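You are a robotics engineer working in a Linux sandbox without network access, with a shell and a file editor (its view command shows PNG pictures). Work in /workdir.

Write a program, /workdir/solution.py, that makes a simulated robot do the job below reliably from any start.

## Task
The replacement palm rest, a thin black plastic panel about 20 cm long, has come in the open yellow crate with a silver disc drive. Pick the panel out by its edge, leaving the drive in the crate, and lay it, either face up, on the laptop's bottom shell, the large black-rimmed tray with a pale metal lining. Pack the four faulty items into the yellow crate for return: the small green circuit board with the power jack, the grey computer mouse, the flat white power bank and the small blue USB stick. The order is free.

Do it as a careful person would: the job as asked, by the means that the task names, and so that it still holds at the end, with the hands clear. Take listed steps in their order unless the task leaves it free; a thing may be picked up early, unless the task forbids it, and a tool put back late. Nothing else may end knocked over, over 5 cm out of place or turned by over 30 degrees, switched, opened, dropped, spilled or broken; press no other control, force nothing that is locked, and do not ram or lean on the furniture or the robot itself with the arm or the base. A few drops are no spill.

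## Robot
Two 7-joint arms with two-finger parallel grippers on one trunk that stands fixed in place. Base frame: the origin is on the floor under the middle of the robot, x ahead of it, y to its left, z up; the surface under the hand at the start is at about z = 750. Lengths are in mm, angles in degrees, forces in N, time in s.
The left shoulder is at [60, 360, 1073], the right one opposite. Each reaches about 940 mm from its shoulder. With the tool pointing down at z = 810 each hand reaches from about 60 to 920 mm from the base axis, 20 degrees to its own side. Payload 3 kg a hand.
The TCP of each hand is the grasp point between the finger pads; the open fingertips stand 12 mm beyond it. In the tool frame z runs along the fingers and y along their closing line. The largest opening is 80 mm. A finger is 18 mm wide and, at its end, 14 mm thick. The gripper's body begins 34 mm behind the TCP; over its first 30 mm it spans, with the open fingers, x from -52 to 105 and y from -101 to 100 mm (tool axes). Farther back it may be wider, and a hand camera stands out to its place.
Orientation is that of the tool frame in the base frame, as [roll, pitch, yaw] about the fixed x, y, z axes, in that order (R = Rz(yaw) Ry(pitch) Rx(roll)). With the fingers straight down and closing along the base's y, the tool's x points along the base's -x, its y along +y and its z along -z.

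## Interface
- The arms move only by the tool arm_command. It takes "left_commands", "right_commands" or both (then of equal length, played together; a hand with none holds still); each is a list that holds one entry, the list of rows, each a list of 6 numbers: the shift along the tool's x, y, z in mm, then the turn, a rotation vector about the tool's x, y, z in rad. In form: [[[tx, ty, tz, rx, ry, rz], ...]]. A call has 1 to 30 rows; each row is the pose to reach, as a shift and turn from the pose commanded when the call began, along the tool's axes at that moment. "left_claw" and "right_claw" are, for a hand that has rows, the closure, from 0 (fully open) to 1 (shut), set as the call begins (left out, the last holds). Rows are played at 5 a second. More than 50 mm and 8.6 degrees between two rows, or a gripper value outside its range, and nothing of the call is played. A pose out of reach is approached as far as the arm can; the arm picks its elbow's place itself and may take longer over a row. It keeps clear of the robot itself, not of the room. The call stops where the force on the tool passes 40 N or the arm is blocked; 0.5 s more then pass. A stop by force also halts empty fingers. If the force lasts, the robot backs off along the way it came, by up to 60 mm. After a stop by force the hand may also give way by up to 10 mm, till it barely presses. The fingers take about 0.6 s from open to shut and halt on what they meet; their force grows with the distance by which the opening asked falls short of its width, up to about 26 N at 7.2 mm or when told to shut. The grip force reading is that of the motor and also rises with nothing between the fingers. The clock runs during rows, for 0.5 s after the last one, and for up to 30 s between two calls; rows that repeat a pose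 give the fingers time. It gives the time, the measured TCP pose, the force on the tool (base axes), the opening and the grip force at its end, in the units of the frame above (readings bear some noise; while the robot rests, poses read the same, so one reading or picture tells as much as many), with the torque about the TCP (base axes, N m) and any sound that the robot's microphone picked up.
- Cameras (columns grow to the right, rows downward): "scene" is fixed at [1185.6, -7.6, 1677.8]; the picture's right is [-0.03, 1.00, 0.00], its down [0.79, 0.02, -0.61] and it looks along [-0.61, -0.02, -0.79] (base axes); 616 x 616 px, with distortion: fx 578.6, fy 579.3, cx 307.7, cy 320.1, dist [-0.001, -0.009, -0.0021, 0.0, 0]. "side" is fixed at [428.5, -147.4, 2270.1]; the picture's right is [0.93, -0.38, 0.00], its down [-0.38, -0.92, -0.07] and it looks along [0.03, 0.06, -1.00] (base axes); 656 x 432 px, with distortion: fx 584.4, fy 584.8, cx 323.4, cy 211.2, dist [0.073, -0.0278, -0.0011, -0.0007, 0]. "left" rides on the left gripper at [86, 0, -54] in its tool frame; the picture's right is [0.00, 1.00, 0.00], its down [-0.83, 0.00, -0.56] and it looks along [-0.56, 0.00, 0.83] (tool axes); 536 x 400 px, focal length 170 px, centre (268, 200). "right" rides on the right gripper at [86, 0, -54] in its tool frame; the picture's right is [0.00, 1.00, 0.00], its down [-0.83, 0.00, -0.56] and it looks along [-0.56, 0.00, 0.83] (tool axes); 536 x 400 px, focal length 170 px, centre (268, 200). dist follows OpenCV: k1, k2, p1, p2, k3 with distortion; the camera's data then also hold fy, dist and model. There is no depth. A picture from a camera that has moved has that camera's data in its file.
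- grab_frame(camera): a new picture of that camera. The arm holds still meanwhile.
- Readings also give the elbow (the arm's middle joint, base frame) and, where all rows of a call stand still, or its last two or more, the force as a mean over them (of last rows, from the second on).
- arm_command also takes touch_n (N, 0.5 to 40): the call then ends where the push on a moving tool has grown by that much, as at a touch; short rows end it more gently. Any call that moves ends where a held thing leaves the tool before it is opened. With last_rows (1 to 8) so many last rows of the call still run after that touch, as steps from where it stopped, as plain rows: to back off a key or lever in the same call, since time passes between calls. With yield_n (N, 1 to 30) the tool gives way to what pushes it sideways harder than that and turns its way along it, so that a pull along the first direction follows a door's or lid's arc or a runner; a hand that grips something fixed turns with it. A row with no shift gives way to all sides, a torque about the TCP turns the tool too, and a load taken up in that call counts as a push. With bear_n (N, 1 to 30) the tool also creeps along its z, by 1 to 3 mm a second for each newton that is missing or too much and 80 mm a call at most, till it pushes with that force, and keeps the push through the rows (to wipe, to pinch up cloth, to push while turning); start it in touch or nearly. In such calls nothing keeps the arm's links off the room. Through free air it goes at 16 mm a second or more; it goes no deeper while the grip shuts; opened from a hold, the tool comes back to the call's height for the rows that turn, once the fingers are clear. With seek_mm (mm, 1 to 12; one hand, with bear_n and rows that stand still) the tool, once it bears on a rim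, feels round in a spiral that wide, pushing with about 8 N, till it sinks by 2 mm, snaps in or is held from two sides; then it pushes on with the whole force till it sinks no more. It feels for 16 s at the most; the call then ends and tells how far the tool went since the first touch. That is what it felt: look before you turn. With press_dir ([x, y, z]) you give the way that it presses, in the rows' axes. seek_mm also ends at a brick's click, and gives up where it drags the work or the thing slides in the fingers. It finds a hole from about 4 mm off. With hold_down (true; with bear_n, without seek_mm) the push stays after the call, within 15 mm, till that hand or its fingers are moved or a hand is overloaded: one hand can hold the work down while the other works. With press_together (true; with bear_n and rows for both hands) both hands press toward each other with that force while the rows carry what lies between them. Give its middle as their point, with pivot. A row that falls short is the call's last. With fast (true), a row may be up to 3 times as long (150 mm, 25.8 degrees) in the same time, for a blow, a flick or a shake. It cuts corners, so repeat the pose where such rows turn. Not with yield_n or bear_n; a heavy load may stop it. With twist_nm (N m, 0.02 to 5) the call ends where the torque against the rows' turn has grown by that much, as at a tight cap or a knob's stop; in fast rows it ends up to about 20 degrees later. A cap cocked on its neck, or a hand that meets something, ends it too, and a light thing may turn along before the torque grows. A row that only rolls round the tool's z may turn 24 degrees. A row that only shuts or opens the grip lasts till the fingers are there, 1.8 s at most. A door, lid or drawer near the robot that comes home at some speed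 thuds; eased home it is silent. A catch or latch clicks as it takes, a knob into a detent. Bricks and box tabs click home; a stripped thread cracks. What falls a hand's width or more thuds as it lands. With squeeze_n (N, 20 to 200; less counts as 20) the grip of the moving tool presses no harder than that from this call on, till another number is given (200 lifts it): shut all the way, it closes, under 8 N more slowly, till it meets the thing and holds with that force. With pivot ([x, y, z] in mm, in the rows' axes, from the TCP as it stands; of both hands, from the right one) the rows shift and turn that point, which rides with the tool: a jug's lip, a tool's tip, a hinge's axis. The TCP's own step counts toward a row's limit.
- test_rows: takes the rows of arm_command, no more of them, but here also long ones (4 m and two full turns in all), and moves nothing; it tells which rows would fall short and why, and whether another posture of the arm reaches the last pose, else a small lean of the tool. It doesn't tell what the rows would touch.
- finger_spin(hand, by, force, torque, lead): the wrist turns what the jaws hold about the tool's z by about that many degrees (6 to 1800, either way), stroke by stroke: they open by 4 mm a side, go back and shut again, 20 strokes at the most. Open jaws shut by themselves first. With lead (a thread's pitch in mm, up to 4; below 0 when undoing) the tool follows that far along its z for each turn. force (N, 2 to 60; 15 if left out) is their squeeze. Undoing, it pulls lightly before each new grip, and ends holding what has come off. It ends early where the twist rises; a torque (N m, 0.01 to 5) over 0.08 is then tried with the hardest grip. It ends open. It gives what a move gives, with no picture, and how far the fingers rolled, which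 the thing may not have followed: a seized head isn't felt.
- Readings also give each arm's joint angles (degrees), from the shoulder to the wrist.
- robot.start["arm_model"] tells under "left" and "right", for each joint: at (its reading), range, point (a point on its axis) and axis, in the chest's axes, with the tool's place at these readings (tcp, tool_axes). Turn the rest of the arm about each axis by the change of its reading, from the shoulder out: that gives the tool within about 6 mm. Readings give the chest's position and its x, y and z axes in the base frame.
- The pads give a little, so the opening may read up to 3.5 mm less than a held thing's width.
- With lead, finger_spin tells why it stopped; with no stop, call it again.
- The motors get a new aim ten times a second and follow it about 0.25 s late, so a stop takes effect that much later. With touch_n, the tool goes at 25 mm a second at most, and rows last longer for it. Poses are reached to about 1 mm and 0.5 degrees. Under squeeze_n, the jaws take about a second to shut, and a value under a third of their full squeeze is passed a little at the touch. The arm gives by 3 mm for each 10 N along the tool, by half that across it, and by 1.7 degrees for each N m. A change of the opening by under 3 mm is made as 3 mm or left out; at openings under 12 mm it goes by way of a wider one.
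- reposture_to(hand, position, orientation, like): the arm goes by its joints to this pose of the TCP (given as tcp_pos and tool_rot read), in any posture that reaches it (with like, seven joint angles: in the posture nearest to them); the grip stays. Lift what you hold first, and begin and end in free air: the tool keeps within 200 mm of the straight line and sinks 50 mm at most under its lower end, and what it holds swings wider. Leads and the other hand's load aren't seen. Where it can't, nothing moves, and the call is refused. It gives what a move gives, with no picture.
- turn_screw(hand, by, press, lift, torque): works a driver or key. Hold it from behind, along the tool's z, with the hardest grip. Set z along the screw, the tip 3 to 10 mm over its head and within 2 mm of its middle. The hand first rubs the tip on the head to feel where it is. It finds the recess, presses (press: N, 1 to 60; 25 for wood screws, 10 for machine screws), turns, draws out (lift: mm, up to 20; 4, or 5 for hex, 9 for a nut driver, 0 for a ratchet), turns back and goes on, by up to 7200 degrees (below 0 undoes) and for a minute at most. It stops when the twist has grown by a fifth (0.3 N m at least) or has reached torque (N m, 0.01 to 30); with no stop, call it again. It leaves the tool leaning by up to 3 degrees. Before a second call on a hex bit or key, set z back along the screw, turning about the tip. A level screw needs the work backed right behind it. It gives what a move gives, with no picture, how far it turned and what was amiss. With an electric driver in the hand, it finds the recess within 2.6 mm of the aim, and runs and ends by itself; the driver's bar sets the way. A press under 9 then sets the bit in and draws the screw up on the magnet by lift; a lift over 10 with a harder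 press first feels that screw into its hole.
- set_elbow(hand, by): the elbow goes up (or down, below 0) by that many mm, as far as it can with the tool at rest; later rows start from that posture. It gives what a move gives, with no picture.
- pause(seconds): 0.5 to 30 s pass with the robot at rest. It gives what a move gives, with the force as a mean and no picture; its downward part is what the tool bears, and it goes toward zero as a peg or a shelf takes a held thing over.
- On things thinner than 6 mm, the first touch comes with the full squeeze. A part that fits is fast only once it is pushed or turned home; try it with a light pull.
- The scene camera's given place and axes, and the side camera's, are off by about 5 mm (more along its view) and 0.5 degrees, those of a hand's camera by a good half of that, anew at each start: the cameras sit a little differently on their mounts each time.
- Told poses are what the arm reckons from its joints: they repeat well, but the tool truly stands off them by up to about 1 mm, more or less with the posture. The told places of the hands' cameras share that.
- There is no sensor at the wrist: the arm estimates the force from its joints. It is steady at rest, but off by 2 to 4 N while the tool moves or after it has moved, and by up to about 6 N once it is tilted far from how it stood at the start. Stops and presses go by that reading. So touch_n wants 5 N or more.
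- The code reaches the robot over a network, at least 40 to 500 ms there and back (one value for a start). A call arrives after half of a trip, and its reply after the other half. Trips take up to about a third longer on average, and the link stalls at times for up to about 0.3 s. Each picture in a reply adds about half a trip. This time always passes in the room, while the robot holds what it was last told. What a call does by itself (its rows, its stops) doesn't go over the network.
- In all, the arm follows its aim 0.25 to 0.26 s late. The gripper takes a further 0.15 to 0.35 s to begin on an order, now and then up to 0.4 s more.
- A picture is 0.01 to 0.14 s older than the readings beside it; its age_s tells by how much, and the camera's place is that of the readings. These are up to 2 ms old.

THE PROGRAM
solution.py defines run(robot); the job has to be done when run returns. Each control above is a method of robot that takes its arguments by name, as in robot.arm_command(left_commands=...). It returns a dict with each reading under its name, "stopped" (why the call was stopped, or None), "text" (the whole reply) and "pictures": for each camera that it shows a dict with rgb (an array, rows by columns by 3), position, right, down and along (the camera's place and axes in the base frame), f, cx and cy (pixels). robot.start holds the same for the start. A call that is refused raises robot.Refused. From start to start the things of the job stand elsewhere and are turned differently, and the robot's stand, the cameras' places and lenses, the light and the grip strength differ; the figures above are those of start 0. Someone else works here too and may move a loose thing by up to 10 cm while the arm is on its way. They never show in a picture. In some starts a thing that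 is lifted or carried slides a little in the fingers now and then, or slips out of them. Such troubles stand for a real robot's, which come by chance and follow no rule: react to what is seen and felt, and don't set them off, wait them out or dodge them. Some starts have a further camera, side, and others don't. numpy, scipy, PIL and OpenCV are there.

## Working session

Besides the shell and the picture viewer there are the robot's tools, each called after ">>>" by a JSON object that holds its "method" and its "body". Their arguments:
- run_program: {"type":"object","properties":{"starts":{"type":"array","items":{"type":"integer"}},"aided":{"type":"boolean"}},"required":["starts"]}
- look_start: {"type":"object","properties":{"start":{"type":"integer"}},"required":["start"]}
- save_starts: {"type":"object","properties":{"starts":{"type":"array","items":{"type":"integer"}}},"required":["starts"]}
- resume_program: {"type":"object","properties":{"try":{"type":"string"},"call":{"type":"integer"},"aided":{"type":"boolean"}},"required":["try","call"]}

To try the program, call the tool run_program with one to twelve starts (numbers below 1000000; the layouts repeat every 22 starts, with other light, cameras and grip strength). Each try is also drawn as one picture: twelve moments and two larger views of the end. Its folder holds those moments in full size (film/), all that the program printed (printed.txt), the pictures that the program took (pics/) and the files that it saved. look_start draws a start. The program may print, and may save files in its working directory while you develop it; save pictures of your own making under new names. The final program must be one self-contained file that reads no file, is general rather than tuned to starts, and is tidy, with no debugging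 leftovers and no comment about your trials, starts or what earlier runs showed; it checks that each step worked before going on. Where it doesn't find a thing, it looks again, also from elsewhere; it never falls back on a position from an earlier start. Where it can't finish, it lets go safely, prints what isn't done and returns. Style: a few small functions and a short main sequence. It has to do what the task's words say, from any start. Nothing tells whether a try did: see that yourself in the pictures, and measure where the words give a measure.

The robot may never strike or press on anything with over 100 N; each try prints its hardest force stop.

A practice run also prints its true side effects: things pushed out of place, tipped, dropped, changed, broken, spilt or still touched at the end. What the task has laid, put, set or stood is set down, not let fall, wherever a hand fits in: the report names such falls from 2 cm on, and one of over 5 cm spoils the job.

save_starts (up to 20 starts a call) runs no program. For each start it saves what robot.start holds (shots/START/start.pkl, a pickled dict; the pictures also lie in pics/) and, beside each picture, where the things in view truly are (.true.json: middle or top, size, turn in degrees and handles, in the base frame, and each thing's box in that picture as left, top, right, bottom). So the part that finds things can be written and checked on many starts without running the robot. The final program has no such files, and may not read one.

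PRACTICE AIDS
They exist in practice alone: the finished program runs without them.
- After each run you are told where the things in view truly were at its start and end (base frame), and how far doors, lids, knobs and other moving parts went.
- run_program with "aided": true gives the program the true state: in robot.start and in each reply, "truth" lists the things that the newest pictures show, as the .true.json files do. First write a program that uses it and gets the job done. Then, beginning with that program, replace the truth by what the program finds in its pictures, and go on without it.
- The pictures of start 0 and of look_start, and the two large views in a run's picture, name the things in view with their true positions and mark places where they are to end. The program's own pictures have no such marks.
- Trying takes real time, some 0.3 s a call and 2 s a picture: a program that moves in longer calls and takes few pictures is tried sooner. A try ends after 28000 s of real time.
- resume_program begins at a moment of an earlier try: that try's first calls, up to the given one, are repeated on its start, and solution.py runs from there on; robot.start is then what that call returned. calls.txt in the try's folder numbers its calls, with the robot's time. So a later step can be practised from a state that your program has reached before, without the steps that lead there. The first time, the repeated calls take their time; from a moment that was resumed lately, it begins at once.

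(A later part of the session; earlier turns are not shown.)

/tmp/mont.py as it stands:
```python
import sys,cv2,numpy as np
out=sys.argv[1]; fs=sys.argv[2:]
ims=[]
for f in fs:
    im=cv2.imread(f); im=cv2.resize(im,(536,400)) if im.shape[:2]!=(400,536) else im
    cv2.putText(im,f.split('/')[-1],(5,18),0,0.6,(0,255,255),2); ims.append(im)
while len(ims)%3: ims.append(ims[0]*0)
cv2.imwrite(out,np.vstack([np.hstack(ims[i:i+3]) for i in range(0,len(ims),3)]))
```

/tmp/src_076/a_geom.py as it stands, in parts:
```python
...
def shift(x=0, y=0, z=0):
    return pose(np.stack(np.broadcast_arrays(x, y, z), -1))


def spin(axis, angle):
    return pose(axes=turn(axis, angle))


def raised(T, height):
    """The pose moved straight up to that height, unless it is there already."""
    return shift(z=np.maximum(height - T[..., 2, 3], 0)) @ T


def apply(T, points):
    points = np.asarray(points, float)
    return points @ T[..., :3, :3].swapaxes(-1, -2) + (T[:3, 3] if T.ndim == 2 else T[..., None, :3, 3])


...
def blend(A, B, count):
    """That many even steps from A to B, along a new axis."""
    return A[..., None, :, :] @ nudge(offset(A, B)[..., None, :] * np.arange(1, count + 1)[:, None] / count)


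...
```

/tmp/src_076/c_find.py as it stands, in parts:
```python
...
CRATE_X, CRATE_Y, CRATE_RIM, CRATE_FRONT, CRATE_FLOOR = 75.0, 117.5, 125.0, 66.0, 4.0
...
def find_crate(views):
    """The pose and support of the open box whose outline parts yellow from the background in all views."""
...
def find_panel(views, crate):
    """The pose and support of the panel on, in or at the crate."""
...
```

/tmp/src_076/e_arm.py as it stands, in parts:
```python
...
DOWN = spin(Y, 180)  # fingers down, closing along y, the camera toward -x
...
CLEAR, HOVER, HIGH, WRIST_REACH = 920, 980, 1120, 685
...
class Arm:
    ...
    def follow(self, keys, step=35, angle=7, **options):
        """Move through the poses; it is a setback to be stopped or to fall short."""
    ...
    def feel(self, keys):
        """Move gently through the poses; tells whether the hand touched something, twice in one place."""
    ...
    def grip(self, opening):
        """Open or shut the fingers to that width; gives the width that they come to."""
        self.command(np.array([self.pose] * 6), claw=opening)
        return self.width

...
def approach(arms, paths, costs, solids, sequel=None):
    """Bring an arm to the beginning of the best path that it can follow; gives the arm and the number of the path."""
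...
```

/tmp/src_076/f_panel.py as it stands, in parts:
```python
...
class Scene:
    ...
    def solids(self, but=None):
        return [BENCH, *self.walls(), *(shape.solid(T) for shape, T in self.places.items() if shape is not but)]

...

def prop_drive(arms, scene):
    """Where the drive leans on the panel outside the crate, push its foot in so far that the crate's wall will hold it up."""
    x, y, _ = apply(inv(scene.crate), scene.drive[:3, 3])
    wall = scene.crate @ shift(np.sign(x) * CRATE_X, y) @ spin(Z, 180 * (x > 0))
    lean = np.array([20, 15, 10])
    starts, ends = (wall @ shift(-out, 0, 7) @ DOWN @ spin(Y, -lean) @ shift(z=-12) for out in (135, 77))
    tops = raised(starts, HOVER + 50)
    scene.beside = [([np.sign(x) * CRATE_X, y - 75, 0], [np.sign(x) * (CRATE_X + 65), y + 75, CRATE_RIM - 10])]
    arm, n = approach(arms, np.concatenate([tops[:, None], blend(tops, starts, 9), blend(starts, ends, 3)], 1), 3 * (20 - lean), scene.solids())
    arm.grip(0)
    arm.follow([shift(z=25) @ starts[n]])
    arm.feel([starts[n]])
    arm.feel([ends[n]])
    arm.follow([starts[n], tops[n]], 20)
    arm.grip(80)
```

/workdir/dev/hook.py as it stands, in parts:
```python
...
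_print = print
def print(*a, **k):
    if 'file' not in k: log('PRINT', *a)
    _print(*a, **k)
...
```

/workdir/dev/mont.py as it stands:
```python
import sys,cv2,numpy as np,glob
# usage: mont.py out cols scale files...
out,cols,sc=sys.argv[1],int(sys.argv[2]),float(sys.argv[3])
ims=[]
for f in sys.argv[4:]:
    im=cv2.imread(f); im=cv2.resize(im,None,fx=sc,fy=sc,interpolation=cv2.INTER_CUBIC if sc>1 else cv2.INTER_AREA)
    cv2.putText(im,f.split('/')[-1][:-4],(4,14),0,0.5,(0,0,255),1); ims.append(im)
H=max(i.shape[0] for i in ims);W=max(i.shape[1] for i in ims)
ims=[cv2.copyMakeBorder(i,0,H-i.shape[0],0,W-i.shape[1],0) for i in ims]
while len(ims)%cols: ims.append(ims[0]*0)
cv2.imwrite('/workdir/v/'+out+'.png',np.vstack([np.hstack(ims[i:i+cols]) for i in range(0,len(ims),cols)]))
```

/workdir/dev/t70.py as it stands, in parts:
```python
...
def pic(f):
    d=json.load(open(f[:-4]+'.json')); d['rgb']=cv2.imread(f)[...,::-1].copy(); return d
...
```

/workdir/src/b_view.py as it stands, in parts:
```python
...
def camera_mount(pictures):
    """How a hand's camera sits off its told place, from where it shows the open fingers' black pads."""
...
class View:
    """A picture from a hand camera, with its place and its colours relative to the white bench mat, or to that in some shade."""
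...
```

>>> {"method": "run_program", "body": {"starts": [16,15,19], "aided": true}}

```text
start 16: the program ran to its end; ended at 199 s after 87 calls; force stops 0; side effects: palm rest is still touched; picture: runs/079_start16/film.png
truly, at the start (base frame, mm): palm rest middle [395.0, -44.0, 832.0], turned -167.0 degrees; laptop bottom shell middle [781.0, -17.0, 775.0], turned 90.0 degrees; power bank middle [360.0, 326.0, 758.0], turned 168.0 degrees; parts bin middle [490.0, 7.0, 812.0], turned 13.0 degrees; power jack board middle [339.0, 133.0, 757.0], turned 98.0 degrees; computer mouse middle [543.0, -450.0, 769.0], turned -105.0 degrees; usb stick middle [464.0, 383.0, 754.0], turned 28.0 degrees; tweezers leg middle [602.0, 253.0, 754.0], turned to -0.0 degrees (shut 0.0, open 6.0); disc drive middle [359.0, -56.0, 804.0], turned -167.0 degrees; tweezers middle [608.0, 256.0, 754.0], turned 90.0 degrees; disc drive tray middle [359.0, -67.0, 800.0], slid to 0.0 (shut 0.0, open 95.0); steel parts dish middle [680.0, 300.0, 759.0], turned 86.0 degrees; small plastic cup middle [650.0, 480.0, 772.0], turned 90.0 degrees; soldering iron cord middle [782.0, -277.0, 777.0]; soldering iron plug middle [665.0, -470.0, 807.0], turned 90.0 degrees
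truly, at the end (base frame, mm): palm rest middle [461.0, -37.0, 1025.0], turned -154.0 degrees; laptop bottom shell middle [781.0, -17.0, 775.0], turned 90.0 degrees; power bank middle [360.0, 326.0, 758.0], turned 168.0 degrees; parts bin middle [494.0, 8.0, 812.0], turned 13.0 degrees; power jack board middle [339.0, 133.0, 757.0], turned 98.0 degrees; computer mouse middle [543.0, -450.0, 769.0], turned -105.0 degrees; usb stick middle [464.0, 383.0, 754.0], turned 28.0 degrees; disc drive middle [392.0, -48.0, 809.0], turned -167.0 degrees; disc drive tray middle [393.0, -59.0, 804.0], slid to 0.0 (shut 0.0, open 95.0)
truly, parts that move: tweezers leg turns from 0 (shut) to 6 (open) degrees: -0 at the start, -0 to -0 on the way, -0 at the end; disc drive tray slides from 0 (shut) to 95 (open) mm: 0 at the start, 0 to 0 on the way, 0 at the end; bit case lid turns from 0 (shut) to 180 (open) degrees: 180 at the start, 180 to 180 on the way, 180 at the end; bench socket switch turns from -14 (shut) to 14 (open) degrees: -14 at the start, -14 to -14 on the way, -14 at the end
seen [-47.  -32.4  46.8  -0.1 -63.7   0. ] [-21.6 -28.4  77.7  -0.1 -63.7   0. ]
[-138.  -33.   43.] P ([-29.0, -28.0, 82.0], -167.0, 63) D ([-67.0, -32.0, 54.0], -167.0, 52) 0 C [0.0, 0.0] 13.0
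[-137.  -32.   19.] P ([-29.0, -28.0, 82.0], -167.0, 63) D ([-67.0, -32.0, 54.0], -167.0, 52) 0 C [0.0, 0.0] 13.0
[-120.  -33.   18.] P ([-29.0, -28.0, 82.0], -167.0, 63) D ([-63.0, -32.0, 56.0], -167.0, 54) 5 C [0.0, 0.0] 13.0
[-105.  -32.   19.] P ([-29.0, -28.0, 82.0], -167.0, 63) D ([-54.0, -32.0, 59.0], -167.0, 60) 13 C [0.0, 0.0] 13.0
[-80. -33.  17.] P ([-22.0, -29.0, 85.0], -167.0, 69) D ([-40.0, -32.0, 62.0], -167.0, 69) 28 C [0.0, 0.0] 13.0
take
[ 22. -29. 215.] P ([-22.0, -29.0, 85.0], -167.0, 69) D ([-40.0, -32.0, 62.0], -167.0, 69) 28 C [0.0, 0.0] 13.0
[  9. -29. 157.] P ([-22.0, -29.0, 85.0], -167.0, 69) D ([-40.0, -32.0, 62.0], -167.0, 69) 28 C [0.0, 0.0] 13.0
[  9. -29. 158.] P ([-21.0, -29.0, 85.0], -167.0, 69) D ([-40.0, -32.0, 62.0], -167.0, 68) 28 C [2.0, 1.0] 13.0
end P ([37.0, -36.0, 275.0], -154.0, 70) D ([-33.0, -32.0, 59.0], -167.0, 61) 34 C [4.0, 0.0] 13.0
end P ([37.0, -36.0, 275.0], -154.0, 70) D ([-33.0, -32.0, 59.0], -167.0, 61) 34 C [4.0, 0.0] 13.0

start 15: the program ran to its end; ended at 190 s after 84 calls; force stops 0; side effects: palm rest is still touched; picture: runs/079_start15/film.png
truly, at the start (base frame, mm): palm rest middle [332.0, -98.0, 832.0], turned 179.0 degrees; laptop bottom shell middle [731.0, -67.0, 775.0], turned 90.0 degrees; power bank middle [334.0, 444.0, 757.0], turned -39.0 degrees; parts bin middle [435.0, -191.0, 812.0], turned 179.0 degrees; power jack board middle [356.0, 270.0, 757.0], turned 132.0 degrees; computer mouse middle [442.0, -394.0, 769.0], turned -55.0 degrees; usb stick middle [478.0, 86.0, 754.0], turned -5.0 degrees; soldering iron cord middle [732.0, -327.0, 777.0]; soldering iron plug middle [615.0, -520.0, 807.0], turned 90.0 degrees; display hinge rail middle [791.0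, -265.0, 754.0], turned 177.0 degrees; laptop display middle [746.0, -81.0, 758.0], turned 90.0 degrees; steel parts dish middle [630.0, 250.0, 759.0], turned 86.0 degrees; copper braid coil middle [843.0, -283.0, 752.0], turned 90.0 degrees; tweezers leg middle [552.0, 203.0, 754.0], turned to -0.0 degrees (shut 0.0, open 6.0); tweezers middle [558.0, 206.0, 754.0], turned 90.0 degrees; modem card middle [778.0, 215.0, 754.0], turned 78.0 degrees
truly, at the end (base frame, mm): palm rest middle [399.0, -99.0, 1029.0], turned 178.0 degrees; laptop bottom shell middle [731.0, -67.0, 775.0], turned 90.0 degrees; power bank middle [334.0, 444.0, 757.0], turned -39.0 degrees; parts bin middle [438.0, -191.0, 812.0], turned 178.0 degrees; power jack board middle [356.0, 270.0, 757.0], turned 132.0 degrees; computer mouse middle [442.0, -394.0, 769.0], turned -55.0 degrees; usb stick middle [478.0, 86.0, 754.0], turned -5.0 degrees; disc drive middle [329.0, -109.0, 809.0], turned 178.0 degrees; disc drive tray middle [327.0, -119.0, 804.0], slid to 0.0 (shut 0.0, open 95.0)
truly, parts that move: tweezers leg turns from 0 (shut) to 6 (open) degrees: -0 at the start, -0 to -0 on the way, -0 at the end; multimeter dial turns from 0 (shut) to 120 (open) degrees: 0 at the start, 0 to 0 on the way, 0 at the end; bit case lid turns from 0 (shut) to 180 (open) degrees: 180 at the start, 180 to 180 on the way, 180 at the end; disc drive tray slides from 0 (shut) to 95 (open) mm: 0 at the start, 0 to 0 on the way, 0 at the end; bench socket switch turns from -14 (shut) to 14 (open) degrees: -14 at the start, -14 to -14 on the way, -14 at the end
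seen [-49.2  81.6  65.3   1.5 -58.1  -2. ] [-29.4  91.6  80.   -0.1 -58.1  -0.1]
[-139.   83.   44.] P ([-30.0, 91.0, 82.0], 179.0, 63) D ([-52.0, 80.0, 59.0], 179.0, 62) 0 C [0.0, 0.0] 179.0
[-139.   82.   18.] P ([-30.0, 91.0, 82.0], 179.0, 63) D ([-52.0, 80.0, 59.0], 179.0, 62) 0 C [0.0, 0.0] 179.0
[-81.  81.  19.] P ([-23.0, 91.0, 85.0], 179.0, 69) D ([-40.0, 80.0, 62.0], 179.0, 69) 12 C [0.0, 0.0] 179.0
take
[ 21.  92. 215.] P ([-23.0, 91.0, 85.0], 179.0, 69) D ([-40.0, 80.0, 62.0], 179.0, 69) 12 C [0.0, 0.0] 179.0
[  8.  91. 155.] P ([-23.0, 91.0, 85.0], 179.0, 69) D ([-40.0, 80.0, 62.0], 179.0, 69) 12 C [0.0, 0.0] 179.0
[  8.  91. 156.] P ([-22.0, 91.0, 85.0], 179.0, 69) D ([-40.0, 80.0, 62.0], 179.0, 68) 12 C [2.0, 0.0] 178.0
end P ([37.0, 91.0, 279.0], 178.0, 70) D ([-32.0, 80.0, 59.0], 178.0, 60) 20 C [3.0, 0.0] 178.0
end P ([37.0, 91.0, 279.0], 178.0, 70) D ([-32.0, 80.0, 59.0], 178.0, 60) 20 C [3.0, 0.0] 178.0

start 19: the program ran to its end; ended at 204 s after 85 calls; force stops 0; side effects: palm rest is still touched; picture: runs/079_start19/film.png
truly, at the start (base frame, mm): palm rest middle [499.0, -14.0, 834.0], turned 171.0 degrees; laptop bottom shell middle [881.0, 33.0, 775.0], turned 90.0 degrees; power bank middle [552.0, 419.0, 758.0], turned 74.0 degrees; parts bin middle [597.0, -26.0, 812.0], turned -9.0 degrees; power jack board middle [471.0, 266.0, 757.0], turned -43.0 degrees; computer mouse middle [580.0, -432.0, 769.0], turned 68.0 degrees; usb stick middle [608.0, 219.0, 754.0], turned -31.0 degrees; disc drive middle [477.0, -29.0, 811.0], turned 171.0 degrees; disc drive tray middle [475.0, -39.0, 806.0], slid to 0.0 (shut 0.0, open 95.0)
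truly, at the end (base frame, mm): palm rest middle [564.0, -24.0, 1027.0], turned 171.0 degrees; laptop bottom shell middle [881.0, 33.0, 775.0], turned 90.0 degrees; power bank middle [552.0, 419.0, 758.0], turned 74.0 degrees; parts bin middle [603.0, -27.0, 812.0], turned -9.0 degrees; power jack board middle [471.0, 266.0, 757.0], turned -43.0 degrees; computer mouse middle [580.0, -432.0, 769.0], turned 68.0 degrees; usb stick middle [608.0, 219.0, 754.0], turned -31.0 degrees; disc drive middle [487.0, -30.0, 807.0], turned 171.0 degrees; disc drive tray middle [484.0, -40.0, 802.0], slid to 0.0 (shut 0.0, open 95.0); laptop display middle [896.0, 19.0, 758.0], turned 90.0 degrees; tweezers middle [708.0, 306.0, 754.0], turned 90.0 degrees
truly, parts that move: disc drive tray slides from 0 (shut) to 95 (open) mm: 0 at the start, 0 to 0 on the way, 0 at the end; tweezers leg turns from 0 (shut) to 6 (open) degrees: -0 at the start, -0 to -0 on the way, -0 at the end
seen [-32.8 -21.6  60.5  -0.3 -68.3   0.1] [-14.7  -2.7  81.3  -0.3 -68.3   0.1]
[-138.  -22.   43.] P ([-24.0, -3.0, 84.0], 171.0, 67) D ([-43.0, -22.0, 61.0], 171.0, 67) 0 C [0.0, -0.0] -9.0
[-136.  -22.   19.] P ([-24.0, -3.0, 84.0], 171.0, 67) D ([-43.0, -22.0, 61.0], 171.0, 67) 0 C [0.0, -0.0] -9.0
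[-79. -22.  19.] P ([-21.0, -3.0, 85.0], 171.0, 68) D ([-40.0, -22.0, 62.0], 171.0, 68) 3 C [2.0, 0.0] -9.0
take
[ 24.  57. 215.] P ([-21.0, -3.0, 85.0], 171.0, 68) D ([-40.0, -22.0, 62.0], 171.0, 68) 3 C [2.0, 0.0] -9.0
[ 13.  58. 156.] P ([-21.0, -3.0, 85.0], 171.0, 68) D ([-40.0, -22.0, 62.0], 171.0, 68) 3 C [2.0, 0.0] -9.0
[ 12.  58. 156.] P ([-20.0, -4.0, 85.0], 171.0, 68) D ([-40.0, -21.0, 61.0], 171.0, 67) 3 C [5.0, -0.0] -9.0
end P ([42.0, -3.0, 278.0], 171.0, 69) D ([-33.0, -21.0, 57.0], 171.0, 57) 11 C [6.0, -0.0] -9.0
end P ([42.0, -3.0, 278.0], 171.0, 69) D ([-33.0, -21.0, 57.0], 171.0, 57) 11 C [6.0, -0.0] -9.0
```

```bash
cd /workdir; cat > dev/x_noop2.py <<'E'

def run(robot):
    for cam in ('left', 'right', 'side'):
        try: o = robot.grab_frame(camera=cam)
        except Exception as e: continue
        for t in o['truth']:
            if t['name'] in ('disc drive', 'palm rest', 'parts bin'): _print(cam, t['name'], t['centre'], t.get('yaw'), t.get('tilt'), t.get('foot_top_z'))
E
./mk src/*.py dev/hook.py dev/x_noop2.py; tail -12 runs/077_start258/calls.txt; R=runs/077_start258/pics; python3 /tmp/mont.py v/m258.png $R/025_right.png $R/072_right.png $R/122_right.png $R/127_left.png $R/192_right.png $R/250_right.png
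```

```text
201 478.6 s grab_frame
202 484.5 s arm_command
203 485.8 s arm_command
204 488.1 s arm_command
205 490.5 s arm_command
206 493.1 s arm_command
207 494.3 s arm_command
208 495.6 s arm_command
209 495.8 s grab_frame
210 499.3 s arm_command
211 503.0 s reposture_to
212 504.2 s arm_command
```

>>> {"method": "resume_program", "body": {"try": "077_start258", "call": 99, "aided": true}}

```text
start 258: the program ran to its end; ended at 241 s after 3 calls; force stops 0; side effects: disc drive was pushed out of place; picture: runs/080_start258/film.png
truly, at the start (base frame, mm): palm rest middle [395.0, -44.0, 832.0], turned -167.0 degrees; laptop bottom shell middle [781.0, -17.0, 775.0], turned 90.0 degrees; power bank middle [360.0, 326.0, 758.0], turned 168.0 degrees; parts bin middle [490.0, 7.0, 812.0], turned 13.0 degrees; power jack board middle [339.0, 133.0, 757.0], turned 98.0 degrees; computer mouse middle [543.0, -450.0, 769.0], turned -105.0 degrees; usb stick middle [464.0, 383.0, 754.0], turned 28.0 degrees; tweezers leg middle [602.0, 253.0, 754.0], turned to -0.0 degrees (shut 0.0, open 6.0); steel parts dish middle [680.0, 300.0, 759.0], turned 86.0 degrees; tweezers middle [608.0, 256.0, 754.0], turned 90.0 degrees; small plastic cup middle [650.0, 480.0, 772.0], turned 90.0 degrees; disc drive middle [359.0, -56.0, 804.0], turned -167.0 degrees; disc drive tray middle [359.0, -67.0, 800.0], slid to 0.0 (shut 0.0, open 95.0); foam swab middle [668.0, 534.0, 753.0], turned 1.0 degrees; modem card middle [828.0, 265.0, 754.0], turned 78.0 degrees; laptop speaker middle [833.0, 224.0, 756.0], turned 105.0 degrees
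truly, at the end (base frame, mm): palm rest middle [780.0, -33.0, 786.0], turned -89.0 degrees; laptop bottom shell middle [781.0, -17.0, 775.0], turned 90.0 degrees; power bank middle [360.0, 326.0, 758.0], turned 168.0 degrees; parts bin middle [502.0, 9.0, 812.0], turned 14.0 degrees; power jack board middle [339.0, 133.0, 757.0], turned 98.0 degrees; computer mouse middle [543.0, -450.0, 769.0], turned -105.0 degrees; usb stick middle [464.0, 383.0, 754.0], turned 28.0 degrees; disc drive middle [374.0, -52.0, 756.0], turned -165.0 degrees; disc drive tray middle [371.0, -64.0, 755.0], slid to 0.0 (shut 0.0, open 95.0); tweezers middle [608.0, 256.0, 754.0], turned 90.0 degrees; tweezers leg middle [602.0, 253.0, 754.0], turned to -0.0 degrees (shut 0.0, open 6.0)
truly, parts that move: tweezers leg turns from 0 (shut) to 6 (open) degrees: -0 at the start, -0 to -0 on the way, -0 at the end; disc drive tray slides from 0 (shut) to 95 (open) mm: 0 at the start, 0 to 0 on the way, 0 at the end; bit case lid turns from 0 (shut) to 180 (open) degrees: 180 at the start, 180 to 180 on the way, 180 at the end; bench socket switch turns from -14 (shut) to 14 (open) degrees: -14 at the start, -14 to -14 on the way, -14 at the end; fan rotor turns from 0 (shut) to 360 (open) degrees: 0 at the start, 0 to 0 on the way, 0 at the end
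left palm rest [780.0, -33.0, 786.0] -89.0 2 [777.0, 796.0]
left parts bin [502.0, 9.0, 812.0] 14.0 0 [750.0, 875.0]
left disc drive [374.0, -52.0, 756.0] -165.0 0 [750.0, 763.0]
right palm rest [780.0, -33.0, 786.0] -89.0 2 [777.0, 796.0]
right parts bin [502.0, 9.0, 812.0] 14.0 0 [750.0, 875.0]
right disc drive [374.0, -52.0, 756.0] -165.0 0 [750.0, 763.0]
side palm rest [780.0, -33.0, 786.0] -89.0 2 [777.0, 796.0]
side parts bin [502.0, 9.0, 812.0] 14.0 0 [750.0, 875.0]
side disc drive [374.0, -52.0, 756.0] -165.0 0 [750.0, 763.0]
```

View /workdir/v/m258.png

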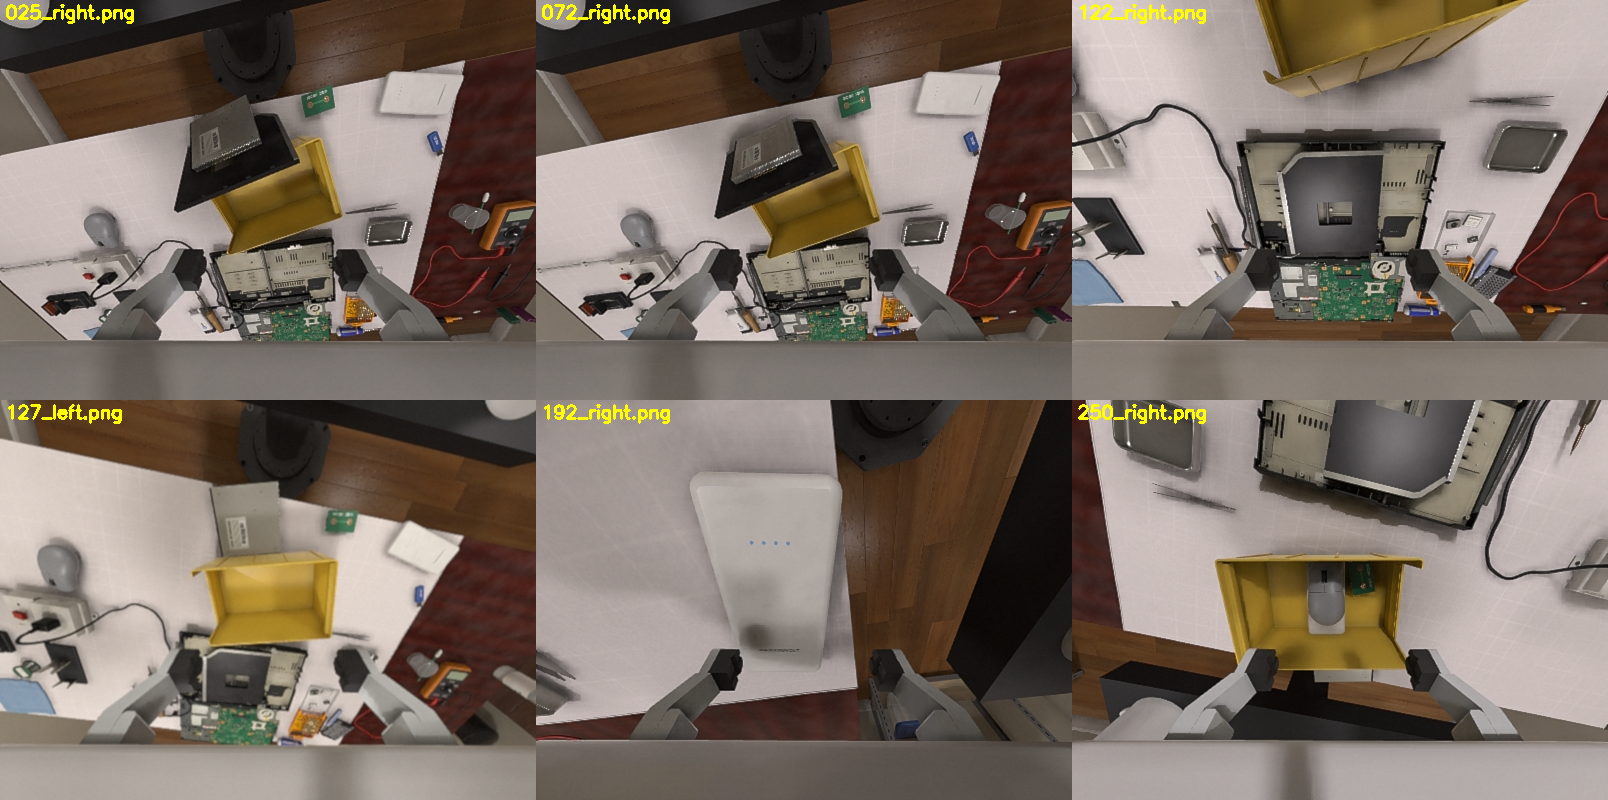

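```bash
cd /workdir; cat > dev/t76.py <<'E'
from t70 import *
np.set_printoptions(precision=1,suppress=True)
def go(run):
    fs=sorted(f for f in glob.glob(run+'/pics/*.png') if 'left' in f or 'right' in f)
    L=[f for f in fs if 'left' in f]; R=[f for f in fs if 'right' in f]
    m={'left':S.camera_mount([pic(f) for f in L[:4]]),'right':S.camera_mount([pic(f) for f in R[:4]])}
    rest=[f for f in fs if f not in L[:4]+R[:4]]
    V=lambda f:S.View(pic(f),m['left' if 'left' in f else 'right'])
    out=[]
    for k in (0,8):
        views=[V(f) for f in rest[k:k+8]]
        crate,cs=S.find_crate(views[:6]); panel,sup=S.find_panel(views,crate)
        W=crate@S.spin(S.Z,180*(crate[0,0]<0))@S.shift(-75); P=S.inv(W)@panel
        top=S.apply(P,[[88.5,0,0],[-88.5,0,0]]); top=top[np.argsort(top[:,2])]
        out.append(f'crate {crate[:2,3]} tilt {np.degrees(np.arccos(abs(P[2,2]))):.1f} up {P[2,2]>0} foot {top[0,[0,2]]} top {top[1,[0,2]]} sup {sup:.0f}')
    return run,int(run.split('start')[1])%22,'\n   '.join(['']+out)
if __name__=='__main__':
    with Pool(2) as p:
        for r in p.imap(go,sys.argv[1:]): print(*r,flush=True)
E
./mk src/*.py; OMP_NUM_THREADS=1 python3 dev/t76.py runs/077_start{258,279,261} runs/069_start{257,258,261} runs/046_start{235,236,239} runs/040_start{213,214} runs/079_start{15,16,19}; ./mk src/*.py dev/hook.py dev/x_noop2.py
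```

```text
runs/077_start258 16 
   crate [488.9   7.9] tilt 64.1 up True foot [-60.3  -2.4] top [ 17.  156.9] sup 36
   crate [497.7   9.9] tilt 64.4 up True foot [-59.4  -2.1] top [ 17.1 157.5] sup 36
runs/077_start279 15 
   crate [ 433.  -191.6] tilt 57.3 up True foot [-78.2   5.9] top [ 17.5 154.9] sup 31
   crate [ 433.2 -191.7] tilt 69.0 up True foot [-46.9  -2.1] top [ 16.5 163.2] sup 36
runs/077_start261 19 
   crate [597.8 -26.4] tilt 68.4 up True foot [-49.6  -0.9] top [ 15.5 163.7] sup 36
   crate [599.6 -26.5] tilt 69.3 up True foot [-47.5  -1. ] top [ 15.2 164.6] sup 36
runs/069_start257 15 
   crate [ 435.2 -191.3] tilt 57.6 up True foot [-77.6   5.9] top [ 17.2 155.4] sup 30
   crate [ 435.4 -191.2] tilt 71.9 up True foot [-40.1  -1.3] top [ 14.8 167. ] sup 35
runs/069_start258 16 
   crate [488.4   7.7] tilt 64.2 up True foot [-59.7  -2. ] top [ 17.5 157.3] sup 35
   crate [505.1  11.9] tilt 64.5 up True foot [-59.1  -1.8] top [ 17. 158.] sup 37
runs/069_start261 19 
   crate [597.9 -26.4] tilt 68.6 up True foot [-49.4  -1.1] top [ 15.3 163.6] sup 36
   crate [603.3 -26.9] tilt 69.4 up True foot [-47.3  -1. ] top [ 15.  164.7] sup 37
runs/046_start235 15 
   crate [ 435.9 -190.3] tilt 58.2 up True foot [-77.   6.] top [ 16.5 156.3] sup 30
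   crate [ 435.9 -190.2] tilt 71.8 up True foot [-40.5  -1.3] top [ 14.7 166.9] sup 35
runs/046_start236 16 
   crate [490.3   7.3] tilt 64.2 up True foot [-60.7  -3.4] top [ 16.3 156. ] sup 33
   crate [490.4   7.2] tilt 71.4 up True foot [-41.9  -1.5] top [ 14.7 166.3] sup 30
runs/046_start239 19 
   crate [595.8 -26.6] tilt 69.0 up True foot [-47.6  -2.3] top [ 15.8 162.9] sup 33
   crate [599.6 -27.3] tilt 69.4 up True foot [-46.4  -1.8] top [ 15.8 163.9] sup 34
runs/040_start213 15 
   crate [ 434.4 -192.4] tilt 57.3 up True foot [-78.2   7.4] top [ 17.4 156.3] sup 27
   crate [ 434.4 -192.5] tilt 72.0 up True foot [-39.2  -0.8] top [ 15.4 167.6] sup 28
runs/040_start214 16 
   crate [490.5   6.3] tilt 64.1 up True foot [-60.9  -3.3] top [ 16.3 156. ] sup 37
   crate [496.    7.4] tilt 69.7 up True foot [-46.   -2.8] top [ 15.6 163.1] sup 35
runs/079_start15 15 
   crate [ 435.3 -190.5] tilt 58.1 up True foot [-76.8   4.9] top [ 16.7 155.2] sup 32
   crate [ 435.4 -190.3] tilt 69.9 up True foot [-45.6  -1.9] top [ 15.2 164.3] sup 36
runs/079_start16 16 
   crate [491.6   7.1] tilt 63.7 up True foot [-62.3  -1.6] top [ 16.1 157.1] sup 38
   crate [491.8   7. ] tilt 69.8 up True foot [-46.2  -1.1] top [ 15. 165.] sup 37
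runs/079_start19 19 
   crate [598.4 -26.1] tilt 68.3 up True foot [-48.9  -0.9] top [ 16.6 163.5] sup 35
   crate [600.5 -26.5] tilt 68.9 up True foot [-47.4  -1. ] top [ 16.3 164.2] sup 35
```

>>> {"method": "resume_program", "body": {"try": "077_start258", "call": 82, "aided": true}}

```text
start 258: the program ran to its end; ended at 193 s after 3 calls; force stops 0; side effects: palm rest is still touched; picture: runs/081_start258/film.png
truly, at the start (base frame, mm): palm rest middle [395.0, -44.0, 832.0], turned -167.0 degrees; laptop bottom shell middle [781.0, -17.0, 775.0], turned 90.0 degrees; power bank middle [360.0, 326.0, 758.0], turned 168.0 degrees; parts bin middle [490.0, 7.0, 812.0], turned 13.0 degrees; power jack board middle [339.0, 133.0, 757.0], turned 98.0 degrees; computer mouse middle [543.0, -450.0, 769.0], turned -105.0 degrees; usb stick middle [464.0, 383.0, 754.0], turned 28.0 degrees; tweezers leg middle [602.0, 253.0, 754.0], turned to -0.0 degrees (shut 0.0, open 6.0); steel parts dish middle [680.0, 300.0, 759.0], turned 86.0 degrees; tweezers middle [608.0, 256.0, 754.0], turned 90.0 degrees; small plastic cup middle [650.0, 480.0, 772.0], turned 90.0 degrees; disc drive middle [359.0, -56.0, 804.0], turned -167.0 degrees; disc drive tray middle [359.0, -67.0, 800.0], slid to 0.0 (shut 0.0, open 95.0); foam swab middle [668.0, 534.0, 753.0], turned 1.0 degrees; modem card middle [828.0, 265.0, 754.0], turned 78.0 degrees; laptop speaker middle [833.0, 224.0, 756.0], turned 105.0 degrees
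truly, at the end (base frame, mm): palm rest middle [404.0, -42.0, 832.0], turned -166.0 degrees; laptop bottom shell middle [781.0, -17.0, 775.0], turned 90.0 degrees; power bank middle [360.0, 326.0, 758.0], turned 168.0 degrees; parts bin middle [499.0, 9.0, 812.0], turned 13.0 degrees; power jack board middle [339.0, 133.0, 757.0], turned 98.0 degrees; computer mouse middle [543.0, -450.0, 769.0], turned -105.0 degrees; usb stick middle [464.0, 383.0, 754.0], turned 28.0 degrees; disc drive middle [384.0, -51.0, 810.0], turned -167.0 degrees; disc drive tray middle [386.0, -61.0, 805.0], slid to 0.0 (shut 0.0, open 95.0); tweezers middle [608.0, 256.0, 754.0], turned 90.0 degrees; tweezers leg middle [602.0, 253.0, 754.0], turned to -0.0 degrees (shut 0.0, open 6.0); laptop display middle [796.0, -31.0, 758.0], turned 90.0 degrees; steel parts dish middle [680.0, 300.0, 759.0], turned 86.0 degrees; soldering iron cord middle [782.0, -277.0, 777.0]
truly, parts that move: tweezers leg turns from 0 (shut) to 6 (open) degrees: -0 at the start, -0 to -0 on the way, -0 at the end; disc drive tray slides from 0 (shut) to 95 (open) mm: 0 at the start, 0 to 0 on the way, 0 at the end; bit case lid turns from 0 (shut) to 180 (open) degrees: 180 at the start, 180 to 180 on the way, 180 at the end; bench socket switch turns from -14 (shut) to 14 (open) degrees: -14 at the start, -14 to -14 on the way, -14 at the end
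left palm rest [404.0, -42.0, 832.0] -166.0 63 [750.0, 915.0]
left parts bin [499.0, 9.0, 812.0] 13.0 0 [750.0, 875.0]
left disc drive [384.0, -51.0, 810.0] -167.0 63 [750.0, 870.0]
right palm rest [404.0, -42.0, 832.0] -166.0 63 [750.0, 915.0]
right parts bin [499.0, 9.0, 812.0] 13.0 0 [750.0, 875.0]
right disc drive [384.0, -51.0, 810.0] -167.0 63 [750.0, 870.0]
side palm rest [404.0, -42.0, 832.0] -166.0 63 [750.0, 915.0]
side parts bin [499.0, 9.0, 812.0] 13.0 0 [750.0, 875.0]
side disc drive [384.0, -51.0, 810.0] -167.0 63 [750.0, 870.0]
```

```bash
cd /workdir; python3 - <<'E'
p='src/f_panel.py'; s=open(p).read()
old=s[s.index("def prop_drive("):]
new='''def shove(arms, scene, starts, ends, costs, opening):
    """Bring the fingers down at the best of the starts, push gently from there to its end, and go back up."""
    tops = raised(starts, HOVER + 50)
    arm, n = approach(arms, np.concatenate([tops[:, None], blend(tops, starts, 9), blend(starts, ends, 3)], 1), costs, scene.solids())
    arm.grip(opening)
    arm.follow([shift(z=25) @ starts[n]])
    arm.feel([starts[n]])
    arm.feel([ends[n]])
    arm.follow([starts[n], tops[n]], 20)
    arm.grip(80)


def prop_drive(arms, scene):
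    """Where the drive leans on the panel outside the crate, push its foot in so far that the crate's wall will hold it up;
    then push the crate, which may have given way, back from the other side."""
    x, y, _ = apply(inv(scene.crate), scene.drive[:3, 3])
    side, lean, yaw = np.sign(x), np.array([20, 15, 10]), np.array([0, 180])
    near, far = scene.crate @ shift([side * CRATE_X, -side * CRATE_X], [y, y / 2], [7, 100]) @ spin(Z, yaw + 180 * (x > 0))
    scene.beside = [([side * CRATE_X, y - 75, 0], [side * (CRATE_X + 65), y + 75, CRATE_RIM - 10])]
    shove(arms, scene, *(near @ shift(-out) @ DOWN @ spin(Y, -lean) @ shift(z=-12) for out in (135, 77)), 3 * (20 - lean), 0)
    shove(arms, scene, *(far @ shift(-out) @ spin(Z, yaw) @ DOWN @ shift(z=-12) for out in (45, 3)), 0 * yaw, 80)
'''
open(p,'w').write(s.replace(old,new))
E
./mk src/*.py dev/hook.py dev/x_prop.py
```

```text
(no output)
```

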